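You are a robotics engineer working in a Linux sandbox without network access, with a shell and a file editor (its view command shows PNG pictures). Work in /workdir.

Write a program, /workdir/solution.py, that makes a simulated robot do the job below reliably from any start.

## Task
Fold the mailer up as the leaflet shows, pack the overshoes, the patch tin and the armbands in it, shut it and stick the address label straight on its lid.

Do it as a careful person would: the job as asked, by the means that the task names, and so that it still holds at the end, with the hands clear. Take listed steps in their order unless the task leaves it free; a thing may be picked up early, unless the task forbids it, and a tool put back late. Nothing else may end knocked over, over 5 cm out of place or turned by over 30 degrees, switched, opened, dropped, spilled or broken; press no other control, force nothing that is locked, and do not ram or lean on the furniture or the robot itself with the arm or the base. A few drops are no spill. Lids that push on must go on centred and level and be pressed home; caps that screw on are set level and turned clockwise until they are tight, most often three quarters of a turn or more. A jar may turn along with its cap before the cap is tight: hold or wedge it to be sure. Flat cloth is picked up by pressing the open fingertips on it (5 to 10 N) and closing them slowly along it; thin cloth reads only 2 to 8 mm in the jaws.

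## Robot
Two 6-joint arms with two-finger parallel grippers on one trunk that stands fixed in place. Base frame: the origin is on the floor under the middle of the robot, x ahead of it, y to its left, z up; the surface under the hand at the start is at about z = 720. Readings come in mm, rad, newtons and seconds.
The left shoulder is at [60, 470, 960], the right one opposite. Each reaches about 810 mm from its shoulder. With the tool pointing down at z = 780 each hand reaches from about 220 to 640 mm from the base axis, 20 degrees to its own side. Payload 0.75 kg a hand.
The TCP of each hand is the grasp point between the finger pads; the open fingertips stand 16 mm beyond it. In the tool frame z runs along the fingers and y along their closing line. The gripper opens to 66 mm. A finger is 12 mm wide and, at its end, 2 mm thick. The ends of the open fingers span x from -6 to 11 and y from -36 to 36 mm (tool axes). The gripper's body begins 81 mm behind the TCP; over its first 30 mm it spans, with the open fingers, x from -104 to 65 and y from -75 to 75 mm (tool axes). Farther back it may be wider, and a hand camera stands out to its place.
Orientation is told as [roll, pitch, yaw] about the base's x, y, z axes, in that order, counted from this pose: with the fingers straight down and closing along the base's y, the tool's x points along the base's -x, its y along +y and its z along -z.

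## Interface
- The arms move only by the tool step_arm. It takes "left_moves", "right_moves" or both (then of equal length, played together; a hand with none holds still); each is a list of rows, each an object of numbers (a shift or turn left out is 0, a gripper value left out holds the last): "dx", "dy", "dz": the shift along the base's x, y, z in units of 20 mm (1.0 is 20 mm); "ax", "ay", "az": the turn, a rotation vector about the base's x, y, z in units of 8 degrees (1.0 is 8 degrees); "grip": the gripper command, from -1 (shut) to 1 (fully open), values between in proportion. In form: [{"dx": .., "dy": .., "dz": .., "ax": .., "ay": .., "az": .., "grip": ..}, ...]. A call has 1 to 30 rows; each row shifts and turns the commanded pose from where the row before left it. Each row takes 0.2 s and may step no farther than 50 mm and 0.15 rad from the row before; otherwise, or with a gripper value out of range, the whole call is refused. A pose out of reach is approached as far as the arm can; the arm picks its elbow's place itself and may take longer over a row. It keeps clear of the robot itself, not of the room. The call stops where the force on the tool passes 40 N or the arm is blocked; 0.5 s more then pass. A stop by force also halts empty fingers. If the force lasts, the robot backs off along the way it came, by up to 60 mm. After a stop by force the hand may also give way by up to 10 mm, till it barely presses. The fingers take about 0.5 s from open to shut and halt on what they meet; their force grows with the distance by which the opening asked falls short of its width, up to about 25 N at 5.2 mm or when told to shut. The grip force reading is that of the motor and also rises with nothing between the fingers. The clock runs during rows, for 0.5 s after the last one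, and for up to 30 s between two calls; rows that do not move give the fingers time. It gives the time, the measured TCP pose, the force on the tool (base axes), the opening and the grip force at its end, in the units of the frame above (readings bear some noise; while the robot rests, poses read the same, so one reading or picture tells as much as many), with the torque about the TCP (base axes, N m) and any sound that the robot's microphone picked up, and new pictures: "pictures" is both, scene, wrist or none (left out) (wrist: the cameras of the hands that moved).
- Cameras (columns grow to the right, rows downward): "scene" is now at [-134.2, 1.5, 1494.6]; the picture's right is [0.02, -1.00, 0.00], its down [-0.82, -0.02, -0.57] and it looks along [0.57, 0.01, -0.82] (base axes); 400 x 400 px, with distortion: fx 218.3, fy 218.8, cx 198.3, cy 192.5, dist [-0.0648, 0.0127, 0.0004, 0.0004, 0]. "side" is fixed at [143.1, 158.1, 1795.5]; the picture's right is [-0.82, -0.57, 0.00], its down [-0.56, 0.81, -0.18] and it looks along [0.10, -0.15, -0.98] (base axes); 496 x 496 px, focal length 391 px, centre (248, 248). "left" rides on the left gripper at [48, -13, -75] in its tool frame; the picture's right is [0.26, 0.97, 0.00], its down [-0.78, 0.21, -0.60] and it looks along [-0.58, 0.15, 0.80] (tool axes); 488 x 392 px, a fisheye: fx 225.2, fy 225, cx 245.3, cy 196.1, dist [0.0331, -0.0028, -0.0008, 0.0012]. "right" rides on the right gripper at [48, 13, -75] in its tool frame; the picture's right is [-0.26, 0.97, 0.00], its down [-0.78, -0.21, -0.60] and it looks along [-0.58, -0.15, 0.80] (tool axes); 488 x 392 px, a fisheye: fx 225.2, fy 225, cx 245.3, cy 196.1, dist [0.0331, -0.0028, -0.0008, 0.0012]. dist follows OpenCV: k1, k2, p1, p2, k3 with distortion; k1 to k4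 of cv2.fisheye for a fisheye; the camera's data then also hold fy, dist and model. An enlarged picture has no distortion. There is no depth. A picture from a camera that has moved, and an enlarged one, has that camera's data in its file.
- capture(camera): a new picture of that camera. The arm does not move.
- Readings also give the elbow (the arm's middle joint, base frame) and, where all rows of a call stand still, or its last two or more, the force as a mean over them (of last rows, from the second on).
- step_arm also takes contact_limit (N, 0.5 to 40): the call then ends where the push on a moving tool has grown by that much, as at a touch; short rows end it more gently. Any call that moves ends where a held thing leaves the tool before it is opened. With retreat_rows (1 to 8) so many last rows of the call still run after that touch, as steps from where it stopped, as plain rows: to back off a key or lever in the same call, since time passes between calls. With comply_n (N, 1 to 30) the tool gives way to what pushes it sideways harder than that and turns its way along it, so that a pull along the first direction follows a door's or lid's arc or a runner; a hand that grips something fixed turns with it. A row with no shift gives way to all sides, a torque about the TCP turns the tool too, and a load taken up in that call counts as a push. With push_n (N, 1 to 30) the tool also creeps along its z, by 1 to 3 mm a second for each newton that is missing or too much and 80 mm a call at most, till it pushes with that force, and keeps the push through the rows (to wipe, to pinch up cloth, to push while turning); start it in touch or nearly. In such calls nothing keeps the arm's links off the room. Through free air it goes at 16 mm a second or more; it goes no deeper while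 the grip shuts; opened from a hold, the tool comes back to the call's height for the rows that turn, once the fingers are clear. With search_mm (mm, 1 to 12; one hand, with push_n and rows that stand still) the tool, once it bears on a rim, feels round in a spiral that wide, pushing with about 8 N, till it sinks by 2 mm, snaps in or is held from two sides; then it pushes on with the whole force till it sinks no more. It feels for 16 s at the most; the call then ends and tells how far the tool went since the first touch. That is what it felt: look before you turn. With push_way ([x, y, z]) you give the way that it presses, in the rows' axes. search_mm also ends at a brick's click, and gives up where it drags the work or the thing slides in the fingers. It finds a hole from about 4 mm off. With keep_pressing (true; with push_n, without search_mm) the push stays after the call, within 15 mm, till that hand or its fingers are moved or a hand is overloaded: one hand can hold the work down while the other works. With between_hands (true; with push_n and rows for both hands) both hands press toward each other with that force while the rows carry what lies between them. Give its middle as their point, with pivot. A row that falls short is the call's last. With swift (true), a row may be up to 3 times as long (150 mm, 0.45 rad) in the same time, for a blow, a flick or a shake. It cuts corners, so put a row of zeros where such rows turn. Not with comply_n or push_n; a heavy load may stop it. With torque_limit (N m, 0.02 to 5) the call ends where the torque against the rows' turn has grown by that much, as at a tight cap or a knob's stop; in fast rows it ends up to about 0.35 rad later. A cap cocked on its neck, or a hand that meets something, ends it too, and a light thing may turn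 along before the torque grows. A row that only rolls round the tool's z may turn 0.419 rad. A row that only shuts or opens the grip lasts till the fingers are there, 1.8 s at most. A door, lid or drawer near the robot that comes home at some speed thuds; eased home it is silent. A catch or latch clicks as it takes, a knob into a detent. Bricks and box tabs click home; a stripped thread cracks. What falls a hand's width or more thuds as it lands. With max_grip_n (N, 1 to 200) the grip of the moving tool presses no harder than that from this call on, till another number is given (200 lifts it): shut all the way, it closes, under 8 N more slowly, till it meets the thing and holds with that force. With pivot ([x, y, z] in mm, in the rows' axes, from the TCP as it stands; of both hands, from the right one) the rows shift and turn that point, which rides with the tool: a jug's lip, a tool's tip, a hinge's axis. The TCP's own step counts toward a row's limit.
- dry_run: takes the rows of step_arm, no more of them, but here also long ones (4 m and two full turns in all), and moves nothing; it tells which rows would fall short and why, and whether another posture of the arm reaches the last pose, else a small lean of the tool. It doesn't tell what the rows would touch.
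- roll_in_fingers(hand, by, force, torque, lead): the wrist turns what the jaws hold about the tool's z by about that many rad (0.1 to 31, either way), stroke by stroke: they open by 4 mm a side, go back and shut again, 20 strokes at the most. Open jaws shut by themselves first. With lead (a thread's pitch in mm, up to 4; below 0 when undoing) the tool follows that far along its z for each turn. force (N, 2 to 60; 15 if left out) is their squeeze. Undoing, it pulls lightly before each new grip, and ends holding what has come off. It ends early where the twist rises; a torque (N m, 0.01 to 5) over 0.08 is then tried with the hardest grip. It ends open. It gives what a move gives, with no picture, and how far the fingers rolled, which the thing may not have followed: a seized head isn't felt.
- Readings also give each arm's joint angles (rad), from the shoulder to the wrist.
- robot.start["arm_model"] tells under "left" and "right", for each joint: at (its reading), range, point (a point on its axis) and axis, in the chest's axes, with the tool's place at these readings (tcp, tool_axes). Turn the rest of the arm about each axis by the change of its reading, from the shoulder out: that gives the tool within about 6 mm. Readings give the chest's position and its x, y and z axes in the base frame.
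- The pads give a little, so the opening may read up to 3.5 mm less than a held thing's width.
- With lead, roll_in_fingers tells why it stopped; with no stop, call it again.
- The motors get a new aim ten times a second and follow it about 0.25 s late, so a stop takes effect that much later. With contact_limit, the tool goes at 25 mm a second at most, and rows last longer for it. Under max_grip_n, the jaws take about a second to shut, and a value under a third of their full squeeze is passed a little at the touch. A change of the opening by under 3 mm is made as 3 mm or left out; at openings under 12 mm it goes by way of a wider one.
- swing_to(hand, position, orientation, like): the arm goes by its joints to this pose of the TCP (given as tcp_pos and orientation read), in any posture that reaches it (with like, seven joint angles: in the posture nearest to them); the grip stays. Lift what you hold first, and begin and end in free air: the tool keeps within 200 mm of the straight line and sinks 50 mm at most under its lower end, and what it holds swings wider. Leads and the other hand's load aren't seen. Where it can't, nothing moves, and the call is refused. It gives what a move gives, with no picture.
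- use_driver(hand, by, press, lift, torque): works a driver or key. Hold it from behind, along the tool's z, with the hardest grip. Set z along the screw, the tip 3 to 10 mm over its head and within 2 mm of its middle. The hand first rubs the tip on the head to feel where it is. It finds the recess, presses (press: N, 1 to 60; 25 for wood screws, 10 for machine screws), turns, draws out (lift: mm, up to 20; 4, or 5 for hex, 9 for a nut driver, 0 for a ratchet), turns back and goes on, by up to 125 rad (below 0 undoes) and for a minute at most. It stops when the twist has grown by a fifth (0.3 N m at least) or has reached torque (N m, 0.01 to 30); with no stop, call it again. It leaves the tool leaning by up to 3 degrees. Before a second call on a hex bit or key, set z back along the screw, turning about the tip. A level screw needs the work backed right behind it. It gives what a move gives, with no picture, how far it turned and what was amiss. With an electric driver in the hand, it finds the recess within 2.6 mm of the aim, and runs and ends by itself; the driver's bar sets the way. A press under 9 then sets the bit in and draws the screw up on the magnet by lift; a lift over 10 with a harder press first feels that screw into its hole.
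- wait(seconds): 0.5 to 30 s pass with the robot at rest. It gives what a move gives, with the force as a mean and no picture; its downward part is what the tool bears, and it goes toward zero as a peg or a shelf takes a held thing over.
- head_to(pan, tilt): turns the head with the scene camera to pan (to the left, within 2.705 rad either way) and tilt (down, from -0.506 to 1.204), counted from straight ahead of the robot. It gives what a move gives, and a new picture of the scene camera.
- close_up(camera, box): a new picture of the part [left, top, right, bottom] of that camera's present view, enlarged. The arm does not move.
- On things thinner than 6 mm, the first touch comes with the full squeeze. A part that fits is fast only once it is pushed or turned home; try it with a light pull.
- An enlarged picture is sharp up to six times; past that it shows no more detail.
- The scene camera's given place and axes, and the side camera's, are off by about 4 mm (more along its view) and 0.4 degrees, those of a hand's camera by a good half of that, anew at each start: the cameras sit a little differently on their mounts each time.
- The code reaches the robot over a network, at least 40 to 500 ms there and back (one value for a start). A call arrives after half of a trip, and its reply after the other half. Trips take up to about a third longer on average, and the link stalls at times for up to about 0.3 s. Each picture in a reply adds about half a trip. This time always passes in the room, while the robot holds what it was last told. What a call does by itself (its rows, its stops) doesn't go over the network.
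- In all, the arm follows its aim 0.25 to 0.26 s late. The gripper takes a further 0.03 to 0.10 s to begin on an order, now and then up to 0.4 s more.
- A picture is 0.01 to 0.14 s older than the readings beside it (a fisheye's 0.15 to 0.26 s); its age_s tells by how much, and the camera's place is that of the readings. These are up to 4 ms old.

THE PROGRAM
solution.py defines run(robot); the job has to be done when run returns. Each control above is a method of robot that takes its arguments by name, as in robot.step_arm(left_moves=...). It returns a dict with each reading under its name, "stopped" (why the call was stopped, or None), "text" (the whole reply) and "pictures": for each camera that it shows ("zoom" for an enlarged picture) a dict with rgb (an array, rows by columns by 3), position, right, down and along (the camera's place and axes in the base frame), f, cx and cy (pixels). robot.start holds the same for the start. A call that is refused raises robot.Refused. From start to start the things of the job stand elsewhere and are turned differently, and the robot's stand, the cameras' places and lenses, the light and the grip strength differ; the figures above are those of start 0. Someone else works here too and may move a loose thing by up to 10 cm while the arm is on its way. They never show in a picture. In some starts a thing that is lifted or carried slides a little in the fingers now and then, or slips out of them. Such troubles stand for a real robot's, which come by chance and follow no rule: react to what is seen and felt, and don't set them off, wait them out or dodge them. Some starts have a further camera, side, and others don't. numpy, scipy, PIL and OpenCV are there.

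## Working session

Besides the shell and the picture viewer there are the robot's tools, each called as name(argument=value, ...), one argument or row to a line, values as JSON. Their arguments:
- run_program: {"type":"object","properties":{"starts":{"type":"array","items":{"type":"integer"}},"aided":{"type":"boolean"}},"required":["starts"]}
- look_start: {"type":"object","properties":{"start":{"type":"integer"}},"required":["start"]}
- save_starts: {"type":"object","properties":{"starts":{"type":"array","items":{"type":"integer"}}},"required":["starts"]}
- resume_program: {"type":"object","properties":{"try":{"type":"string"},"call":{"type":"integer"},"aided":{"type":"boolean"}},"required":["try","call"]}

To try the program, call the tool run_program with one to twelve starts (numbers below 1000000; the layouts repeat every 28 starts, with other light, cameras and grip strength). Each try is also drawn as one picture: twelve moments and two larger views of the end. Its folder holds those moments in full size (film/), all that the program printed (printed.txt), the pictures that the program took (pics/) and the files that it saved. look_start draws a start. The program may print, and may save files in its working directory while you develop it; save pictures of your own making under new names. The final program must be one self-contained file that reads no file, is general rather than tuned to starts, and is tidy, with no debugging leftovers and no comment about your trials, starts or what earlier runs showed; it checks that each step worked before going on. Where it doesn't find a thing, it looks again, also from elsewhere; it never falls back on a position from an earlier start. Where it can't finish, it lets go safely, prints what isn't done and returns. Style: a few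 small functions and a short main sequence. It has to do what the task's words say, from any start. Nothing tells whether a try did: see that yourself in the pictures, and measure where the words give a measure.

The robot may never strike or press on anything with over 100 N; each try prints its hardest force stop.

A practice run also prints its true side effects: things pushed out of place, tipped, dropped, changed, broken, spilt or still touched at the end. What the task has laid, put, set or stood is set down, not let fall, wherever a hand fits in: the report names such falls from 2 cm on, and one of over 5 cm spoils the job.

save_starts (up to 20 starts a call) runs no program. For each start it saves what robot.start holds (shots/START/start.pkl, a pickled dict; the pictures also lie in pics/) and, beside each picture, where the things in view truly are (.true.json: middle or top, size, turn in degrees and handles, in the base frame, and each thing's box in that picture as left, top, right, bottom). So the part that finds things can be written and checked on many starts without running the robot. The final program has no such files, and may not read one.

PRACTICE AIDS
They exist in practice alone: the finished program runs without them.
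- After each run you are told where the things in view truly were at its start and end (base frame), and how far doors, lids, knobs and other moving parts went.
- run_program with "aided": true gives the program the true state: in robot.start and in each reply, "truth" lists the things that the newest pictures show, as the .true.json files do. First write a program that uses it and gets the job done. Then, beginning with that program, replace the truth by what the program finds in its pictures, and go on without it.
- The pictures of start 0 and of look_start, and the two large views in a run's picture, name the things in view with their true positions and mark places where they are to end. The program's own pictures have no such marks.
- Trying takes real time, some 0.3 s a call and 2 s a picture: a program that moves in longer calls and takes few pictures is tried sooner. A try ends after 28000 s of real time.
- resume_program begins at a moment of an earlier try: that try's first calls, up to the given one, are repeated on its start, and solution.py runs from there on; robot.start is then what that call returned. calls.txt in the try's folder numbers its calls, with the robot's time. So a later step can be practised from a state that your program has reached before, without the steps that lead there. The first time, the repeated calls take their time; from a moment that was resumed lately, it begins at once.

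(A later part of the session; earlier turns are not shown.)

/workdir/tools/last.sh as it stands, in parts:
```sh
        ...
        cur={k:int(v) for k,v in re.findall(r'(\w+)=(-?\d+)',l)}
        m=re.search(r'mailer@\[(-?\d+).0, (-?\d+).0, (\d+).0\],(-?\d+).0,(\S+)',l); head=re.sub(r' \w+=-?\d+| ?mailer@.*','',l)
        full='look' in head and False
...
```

```bash
cd /workdir
grep -v CLEAR runs/063_start9/notes.txt | cut -c1-260; grep -v CLEAR runs/062_start9/notes.txt | cut -c1-150 | sed 's/mailer@.*//' | head -40; sed -n '/^def run/,$p' runs/062_start9/solution.py; sed -n '/^def run/,$p' runs/057_start9/solution.py
```

```text
[346] look frwa=88 Rfrea=1 Lwato=84 Lfrea=90 Linwa=95 Rbaea=80 Louwa=90 bawa=25 mailer@[334.0, 28.0, 744.0],-96.0,25
[346] CHECKPOINT locked
[368] (90, 66, 180) 65.99630868842587 [-89.2  57.5] [-97.3  58.1] [-104.2   63. ] [-110.    60.6] [-120.8   67.5] [-128.2   61. ] [-137.9   60.4]
[370] look frwa=88 Lwato=84 Linwa=95 Lfrea=90 Louwa=90 bawa=25 Rfrea=1 Lbaea=89 Rbaea=80 mailer@[327.0, 85.0, 744.0],-111.0,25
[393] (90, 66, 90) 67.75389185765361 [-91.8  70.6] [-101.5   68.3] [-105.7   67.8] [-112.7   66.9] [-119.3   65.3] [-127.9   63.8] [-140.9   78.1]
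[394]   TEXT ['right hand out of reach, approached as far as the arm can: row 4 (row 4: joint 4, 6 at its end (1 is at the shoulder); short by 20.0 mm and 0.035 rad)'] None
[315] over [-98.7  35.1  80.6] [-3.8 -5.5 -4.2] 0.0
[316]       Linwa=119 Louwa=90 Lfrea=90 Lwato=61 Lbaea=90 frwa=88 bawa=25 Rbaea=85 
[318] 6 [-97.7  31.2  70.3] [-8.1 -9.1 11.9] 0.0
[319]       Linwa=119 Louwa=90 Lfrea=90 Lwato=61 Lbaea=90 frwa=88 bawa=25 Rbaea=85 
[321] 12 [-96.1  30.7  69.9] [12.7 18.1  6.2] 0.0
[322]       Linwa=117 Louwa=90 Lfrea=90 Lwato=63 Lbaea=90 frwa=88 bawa=25 Rbaea=85 
[324] 17 [-95.6  30.4  69.2] [10.1 13.6 10.4] 0.0
[325]       Linwa=112 Louwa=90 Lfrea=90 Lwato=68 Lbaea=90 frwa=88 bawa=25 Rbaea=85 
[327] 22 [-95.6  30.8  68.8] [ 7.3  9.2 16.8] 0.0
[328]       Linwa=107 Louwa=90 Lfrea=90 Lwato=73 Lbaea=90 frwa=88 bawa=25 Rbaea=85 
[329]   TEXT ['heard: click, click'] None
[330] 26 [-94.9  30.8  67.9] [12.9 17.2 16.3] 0.0
[331]       Louwa=90 Linwa=100 Lfrea=90 Lwato=80 Lbaea=90 frwa=88 bawa=25 Rbaea=85 
[333] 30 [-93.9  31.2  67.5] [16.1 21.7 16.2] 0.0
[334]       Louwa=90 Linwa=97 Lfrea=90 Lwato=83 Lbaea=90 frwa=88 bawa=25 Rbaea=85 
[335] CHECKPOINT down
[336] tight [85.1 -7.3 17.5] [ 2.1 -5.5  3.3] 8.7
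[337]       Louwa=90 Linwa=95 Lwato=85 Lbaea=90 frwa=88 bawa=25 Rbaea=85 Rfrea=1 
[338] off [-20.3  35.3 103.8] [  9.3  10.9 -10.8] 0.0
[339]       Linwa=95 Louwa=90 Lwato=86 Lbaea=89 frwa=88 bawa=25 Rbaea=80 Rfrea=1 
[339] CHECKPOINT pressed
[340] open [78.9 -9.3 13.8] [ 2.1 -3.7  2.6] 29.6
[341]       Louwa=90 Linwa=95 Lwato=84 Lbaea=89 frwa=88 bawa=25 Rbaea=80 Rfrea=1 
[342] open [61.8 -9.4 12.7] [ 1.8 -4.3  3.1] 65.8
[343]       Louwa=90 Linwa=95 Lwato=84 Lbaea=89 frwa=88 bawa=25 Rbaea=80 Rfrea=1 
def run(robot):
    robot=Recorder(robot); rig=restore(robot,'058_start9','over'); hand='left'
    try:
        def at(u,z): return spot(rig,'right',(u,32,z),(92,76,182))
        rig.move(right=spot(rig,'right',(0,20,130),(105,68,105)))
        rig.swing(right=at(0,130)); rig.move(right=[at(-50,85),at(-98,80)]); rig.settle('right'); rep(rig,'over','right')
        for F in (6,12,17,22,26,30):
            rig.work(step=3,right=pressing(at(-98,72),F)); rig.call('wait',seconds=1); rep(rig,F,'right')
        rig.call('capture',camera='right')
        checkpoint(rig,'down')
        rig.grip(left=0); rep(rig,'tight','left',-1)
        rig.move(right=[at(-98,82),at(-20,100)]); rep(rig,'off','right'); checkpoint(rig,'pressed')
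        rig.grip(left=30); rep(rig,'open','left',-1)
        rig.grip(left=66); rep(rig,'open','left',-1)
    except Exception: print(traceback.format_exc()[-400:])
    finally: dev_save()
def run(robot):
    robot=Recorder(robot); rig=restore(robot,'056_start9','pinched'); hand='left'
    try:
        g=rig.arms[hand].pose()
        for F in (10,18,24):
            rig.work(step=4,left=pressing(g,F)); rep(rig,F,hand,-1)
        for mm in (5,6.5,8):
            rig.work(step=4,left=pressing(g,0))
            rig.grip(left=14); rig.work(step=4,left=shifted(g,vec(0,0,8))); rig.grip(force={5:16,6.5:11,8:7}[mm],left=0); rep(rig,'regrip',hand,-1)
            rig.work(step=3,left=pressing(shifted(g,vec(0,0,-6)),16)); rep(rig,mm,hand,-1)
    except Exception: print(traceback.format_exc()[-400:])
    finally: dev_save()
```

```bash
cd /workdir; ls; ls src tools; wc -l src/*.py
```

```text
old_e_fold_A.py
old_e_fold_B.py
old_f_sides.py
pics
runs
shots
solution.py
src
start0
tools
src:
a_kin.py
b_ctl.py
c_vis.py
d_box.py
dev.py
e_fold.py
exp.py
f_sides.py

tools:
fake.py
last.sh
layouts.py
lib0.py
mk.sh
mont.py
plan.py
stiff.py
trace.py
truth.py
vis0.py
   96 src/a_kin.py
  211 src/b_ctl.py
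  285 src/c_vis.py
  197 src/d_box.py
  161 src/dev.py
   19 src/e_fold.py
   10 src/exp.py
   63 src/f_sides.py
 1042 total
```

```bash
cd /workdir; cat src/a_kin.py src/b_ctl.py
```

```text
import cv2
import numpy as np
from scipy.ndimage import map_coordinates
from scipy.optimize import least_squares
from scipy.spatial.transform import Rotation

# ---------------------------------------------------------------- kinematics

SIDE = {"right": 1, "left": -1}
DOWN = np.diag([-1.0, 1.0, -1.0])                       # tool axes with the fingers straight down
FLANGE = np.array([[0, 0, 1], [0, 1, 0], [-1, 0, 0.0]])  # tool axes in the last link's axes
TIP = np.array([3.8, 0.0, 16.0])                        # middle of the fingers' ends, from the TCP
HAND = 199.7                                            # wrist to TCP
LIMITS = np.array([[-3.0, -1.75, 0.7, -2.93, 0.2, -2.93], [3.0, 1.18, 3.05, 2.93, 2.14, 2.93]])
FRICTION = np.radians([0.18, 1.08, 0.56, 0.25, 0.25, 0.2])  # how far each joint trails its command
STIFFNESS = 1000.0 * np.array([130, 280, 440, 120, 150, 30])   # of the joints, N mm per rad
TABLE = 720.0


class Trouble(Exception):
    """A step could not be done."""


class Slipped(Trouble):
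    """A move ended because something left the fingers."""


def vec(*a):
    return np.array(a, float)


def unit(v):
    return v / (np.linalg.norm(v, axis=-1, keepdims=True) + 1e-12)


def rot_x(a):
    c, s = np.cos(a), np.sin(a)
    return np.array([[1, 0, 0], [0, c, -s], [0, s, c]])


def rot_y(a):
    c, s = np.cos(a), np.sin(a)
    return np.array([[c, 0, s], [0, 1, 0], [-s, 0, c]])


def rot_z(a):
    c, s = np.cos(a), np.sin(a)
    return np.array([[c, -s, 0], [s, c, 0], [0, 0, 1]])


def turn(w):
    return cv2.Rodrigues(np.asarray(w, float))[0]


def turn_of(R):
    return Rotation.from_matrix(R).as_rotvec()


def tool(toward=0.0, lean=0.0, yaw=None):
    """Tool axes: fingers down, turned by yaw, then leant so that they point toward an azimuth (degrees)."""
    a = np.radians(toward)
    return turn(np.radians(lean) * vec(np.sin(a), -np.cos(a), 0)) @ rot_z(a if yaw is None else np.radians(yaw)) @ DOWN


def chain(hand, q):
    """TCP, tool axes, and the points and axes of the joints."""
    s = SIDE[hand]
    shoulder = vec(60, -470 * s, 960)
    waist = rot_z(s * q[0])
    elbow = shoulder + waist @ rot_y(q[1]) @ vec(60, 0, 300)
    fore = waist @ rot_y(q[1] + q[2] - np.pi / 2)
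    wrist = elbow + 300 * fore[:, 0]
    rolled = fore @ rot_x(s * q[3])
    last = rolled @ rot_y(q[4]) @ rot_x(s * q[5])
    points = np.array([shoulder, shoulder, elbow, wrist, wrist, wrist])
    axes = np.array([s * waist[:, 2], waist[:, 1], waist[:, 1], s * fore[:, 0], rolled[:, 1], s * last[:, 0]])
    return wrist + HAND * last[:, 0], last @ FLANGE, points, axes


def joints_for(hand, tcp, R, near=None):
    """Joint angles for a TCP pose, with the wrist as in 'near' or else bent forward; None if the arm is too short."""
    s = SIDE[hand]
    last = R @ FLANGE.T
    w = tcp - HAND * last[:, 0] - vec(60, -470 * s, 960)
    a, r, upper, bend = np.arctan2(w[1], w[0]), np.hypot(w[0], w[1]), np.hypot(60, 300), np.arctan2(60, 300)
    d = np.hypot(r, w[2])
    if d > upper + 299:
        return None
    q2 = np.pi / 2 - np.arctan2(w[2], r) - np.arccos((upper**2 + d * d - 300**2) / (2 * upper * d)) - bend
    q3 = np.pi - np.arccos((upper**2 + 300**2 - d * d) / (2 * upper * 300)) + bend
    M = (rot_z(a) @ rot_y(q2 + q3 - np.pi / 2)).T @ last
    both = [vec(s * a, q2, q3, s * np.arctan2(g * M[1, 0], -g * M[2, 0]), g * np.arccos(np.clip(M[0, 0], -1, 1)),
                s * np.arctan2(g * M[0, 1], g * M[0, 2])) for g in (1, -1)]
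    return both[0] if near is None else min(both, key=lambda q: np.abs(q - near)[3:].sum())


# ---------------------------------------------------------------- moving the arms

class Arm:
    """One arm: where its fingertips truly are, and what to command so that they get to a goal."""

    def __init__(self, hand, reply):
        self.hand = hand
        self.set_errors(np.zeros(18))
        self.opening = 66.0
        self.q = np.delete(reply[hand + "_joint angles"], 2)
        self.command = (reply[hand + "_tcp_pos"] + vec(0, 0, 4), DOWN)
        self.drift = np.zeros(6)        # what the joints' commands are off by, learned in free motion
        self.bent = np.zeros(6)         # what they are ahead by in order to exert a force
        self.read(reply)
        self.aim = self.q
        self.goal = self.pose()

    def read(self, reply):
        tcp = np.array(reply[self.hand + "_tcp_pos"])
        R = Rotation.from_euler("xyz", reply[self.hand + "_orientation"]).as_matrix() @ DOWN
        told = np.delete(reply[self.hand + "_joint angles"], 2)
        fine = joints_for(self.hand, tcp, R, told)
        self.q = told if fine is None or np.abs(fine - told).max() > 0.02 else fine
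        self.gap = reply[self.hand + "_opening"]
        self.force = np.array(reply[self.hand + "_force"])

    def set_errors(self, errors):
        """Joint offsets, shift and turn of the arm's foot, shift and turn of its camera (mm, degrees)."""
        self.offsets, self.mount = np.radians(errors[:6]), errors[12:]
        self.foot_turn = turn(np.radians(errors[9:12]))
        foot = vec(60, -470 * SIDE[self.hand], 960)
        self.foot_shift = errors[6:9] + foot - self.foot_turn @ foot

    def pose(self, q=None):
        """True place of the fingertips and true tool axes."""
        tcp, R = chain(self.hand, (self.q if q is None else q) + self.offsets)[:2]
        return self.foot_turn @ (tcp + R @ TIP) + self.foot_shift, self.foot_turn @ R

    def solve(self, p, R, near=None):
        """Joint readings that put the fingertips here, leant a little where the joints ask for it; None if out of reach."""
        back = self.foot_turn.T
        q = joints_for(self.hand, back @ (p - R @ TIP - self.foot_shift), back @ R)
        if q is not None:
            q = q - self.offsets
            if np.all((q > LIMITS[0]) & (q < LIMITS[1])) and (near is None or np.abs(q - near).max() < 1.5):
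                return q
        if near is None:
            out = unit((p - vec(60, -470 * SIDE[self.hand], 0)) * [1, 1, 0])
            near = q if q is not None else self.solve(p - 40 * out, R)

        def misfit(q):
            at, axes = self.pose(q)
            return np.r_[at - p, 10 * turn_of(axes @ R.T), 0.3 * (q - near)]

        if near is not None:
            fit = least_squares(misfit, np.clip(near, LIMITS[0] + 1e-3, LIMITS[1] - 1e-3), bounds=LIMITS, x_scale=0.1, max_nfev=25)
            if np.linalg.norm(fit.fun[:3]) < 1 and np.linalg.norm(fit.fun[3:6]) < 5:
                return fit.x

    def joints(self, pose, near=None):
        q = self.solve(*pose[:2], near)
        if q is None:
            raise Trouble(f"the {self.hand} hand cannot reach {pose[0].round()}")
        return q

    def slack(self):
        """By how much each joint's command leads the joint."""
        told = joints_for(self.hand, *self.command, self.q)
        return np.zeros(6) if told is None else told - self.q - self.drift - self.bent

    def commands(self, path):
        """Command poses for a path of joint angles and fingertip forces: each joint is led by its friction and its load."""
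        lead, before, out = np.clip(self.slack(), -FRICTION, FRICTION), self.q + self.bent, []
        for q, force in path:
            tcp, _, points, axes = chain(self.hand, q)
            give = np.cross(axes, tcp - points) / STIFFNESS[:, None]
            self.bent = give @ force
            bias = 5 * (give[:, :2] @ force[:2]) * [1, 0, 1, 1, 1, 1] + [0, force[2] < -1, 0, 0, 0, 0]
            lead = np.clip(lead + 12 * (q + self.bent - before) + bias, -FRICTION, FRICTION)
            before = q + self.bent
            out.append(chain(self.hand, before + lead + self.drift)[:2])
        self.lead, self.aim = lead, path[-1][0]
        return out

    def learn(self):
        """After a free motion: put what is left of the error down to the commands."""
        slack = self.slack()
        sliding = np.abs(self.lead) > 0.99 * FRICTION
        extra = np.where(sliding, slack - self.lead, slack - np.clip(slack, -FRICTION, FRICTION))
        self.drift += 0.8 * np.clip(extra, -0.03, 0.03)


def load(pose):
    """The force that a pose is to be held with; a pose is a place, tool axes and perhaps a force."""
    return pose[2] if len(pose) > 2 else np.zeros(3)


def between(a, b, t):
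    return a[0] + t * (b[0] - a[0]), turn(t * turn_of(b[1] @ a[1].T)) @ a[1], load(a) + t * (load(b) - load(a))


def apart(a, b):
    return np.linalg.norm(np.r_[b[0] - a[0], 1.3 * (load(b) - load(a))]), np.linalg.norm(turn_of(b[1] @ a[1].T))


class Rig:
    """The robot, moved by true fingertip poses."""

    def __init__(self, robot):
        self.robot = robot
        self.arms = {hand: Arm(hand, robot.start) for hand in SIDE}
        self.sounds = []

    def call(self, name, **args):
        reply = getattr(self.robot, name)(**args)
        if "left_tcp_pos" in reply:
            for arm in self.arms.values():
                arm.read(reply)
        return reply

    def play(self, paths, jaws={}):
        """Send joint paths of equal length, one row for each point; jaws gives openings to reach on the way."""
        poses = {hand: self.arms[hand].commands(path) for hand, path in paths.items()}
        rows = {hand: [] for hand in paths}
        at = {hand: self.arms[hand].command for hand in paths}
        count = len(next(iter(poses.values())))
        for k in range(count):
            for hand, mm in jaws.items():
                self.arms[hand].opening += (mm - self.arms[hand].opening) / (count - k)
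            gaps = [apart(at[hand], poses[hand][k]) for hand in paths]
            parts = int(max(max(d / 48, a / 0.145) for d, a in gaps)) + 1
            for hand in paths:
                shift, spin = poses[hand][k][0] - at[hand][0], turn_of(poses[hand][k][1] @ at[hand][1].T)
                values = np.r_[shift / 20 / parts, np.degrees(spin) / 8 / parts, self.arms[hand].opening / 33 - 1]
                rows[hand] += [dict(zip(("dx", "dy", "dz", "ax", "ay", "az", "grip"), values.tolist()))] * parts
                at[hand] = poses[hand][k]
        for k in range(0, len(next(iter(rows.values()))), 30):
            reply = self.call("step_arm", **{hand + "_moves": r[k:k + 30] for hand, r in rows.items()})
            if reply["stopped"] or "out of reach" in reply["text"]:
                for hand in paths:
                    arm = self.arms[hand]
                    arm.command, arm.goal, arm.aim = chain(hand, arm.q)[:2], arm.pose(), arm.q
                    arm.drift, arm.bent = np.zeros(6), np.zeros(6)
                why = str(reply["stopped"] or "out of reach")
                raise (Slipped if "left the tool" in why else Trouble)("the arm was stopped: " + why)
        for hand in paths:
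            self.arms[hand].command = at[hand]
        return reply

    def move(self, step=20.0, free=True, jaws={}, **ways):
        """Move hands along straight lines through fingertip poses; each hand gets equally many."""
        ways = {hand: [self.arms[hand].goal] + (w if isinstance(w, list) else [w]) for hand, w in ways.items()}
        paths = {hand: [] for hand in ways}
        for k in range(1, len(next(iter(ways.values())))):
            gaps = [apart(w[k - 1], w[k]) for w in ways.values()]
            n = int(max(max(d / step, a / min(0.13, step / 100)) for d, a in gaps)) + 1
            t = 0.0
            while t < 0.9999:
                now = {hand: paths[hand][-1][0] if paths[hand] else self.arms[hand].aim for hand in ways}
                for part in (1 / n, 0.5 / n, 0.25 / n):
                    later = min(1.0, t + part)
                    then = {hand: self.arms[hand].joints(between(w[k - 1], w[k], later), now[hand]) for hand, w in ways.items()}
                    if max(np.abs(then[hand] - now[hand]).max() for hand in ways) < 0.2:
                        break
                t = later
                for hand, w in ways.items():
                    paths[hand].append((then[hand], between(w[k - 1], w[k], t)[2]))
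        reply = self.play(paths, jaws)
        for hand, w in ways.items():
            self.arms[hand].goal = w[-1]
            if free is True or (free and hand in free):
                self.arms[hand].learn()
        return reply

    def work(self, step=8.0, jaws={}, **ways):
        """Move hands that are in touch with card, which may come and go between their fingers."""
        for _ in range(4):
            try:
                return self.move(step, False, jaws, **ways)
            except Slipped:
                ways = {hand: w[-1] if isinstance(w, list) else w for hand, w in ways.items()}

    def swing(self, **goals):
        """Move hands through free air by their joints, with the wrist in its usual posture."""
        ends = {hand: self.arms[hand].joints(goal) for hand, goal in goals.items()}
        n = int(max(np.max(np.abs(q - self.arms[hand].q) / [0.07, 0.07, 0.08, 0.13, 0.13, 0.13])
                    for hand, q in ends.items())) + 1
        self.play({hand: [(q, np.zeros(3)) for q in np.linspace(self.arms[hand].q, end, n + 1)[1:]] for hand, end in ends.items()})
        for hand, goal in goals.items():
            self.arms[hand].goal = goal
            self.arms[hand].learn()

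    def miss(self, hand):
        return self.arms[hand].pose()[0] - self.arms[hand].goal[0]

    def settle(self, *hands, within=1.0, tries=4):
        """Correct free hands until they are at their goals."""
        for _ in range(tries):
            off = [hand for hand in hands if np.linalg.norm(self.miss(hand)) > within]
            if not off:
                return
            self.move(**{hand: self.arms[hand].goal for hand in off})

    def grip(self, force=200, **openings):
        """Set the jaws' opening in mm and their greatest force, with the arms at rest."""
        for hand, mm in openings.items():
            self.arms[hand].opening = float(np.clip(mm, 0, 66))
        return self.call("step_arm", **{hand + "_moves": [{"grip": self.arms[hand].opening / 33 - 1}] * 2
                                        for hand in openings}, max_grip_n=force)
```

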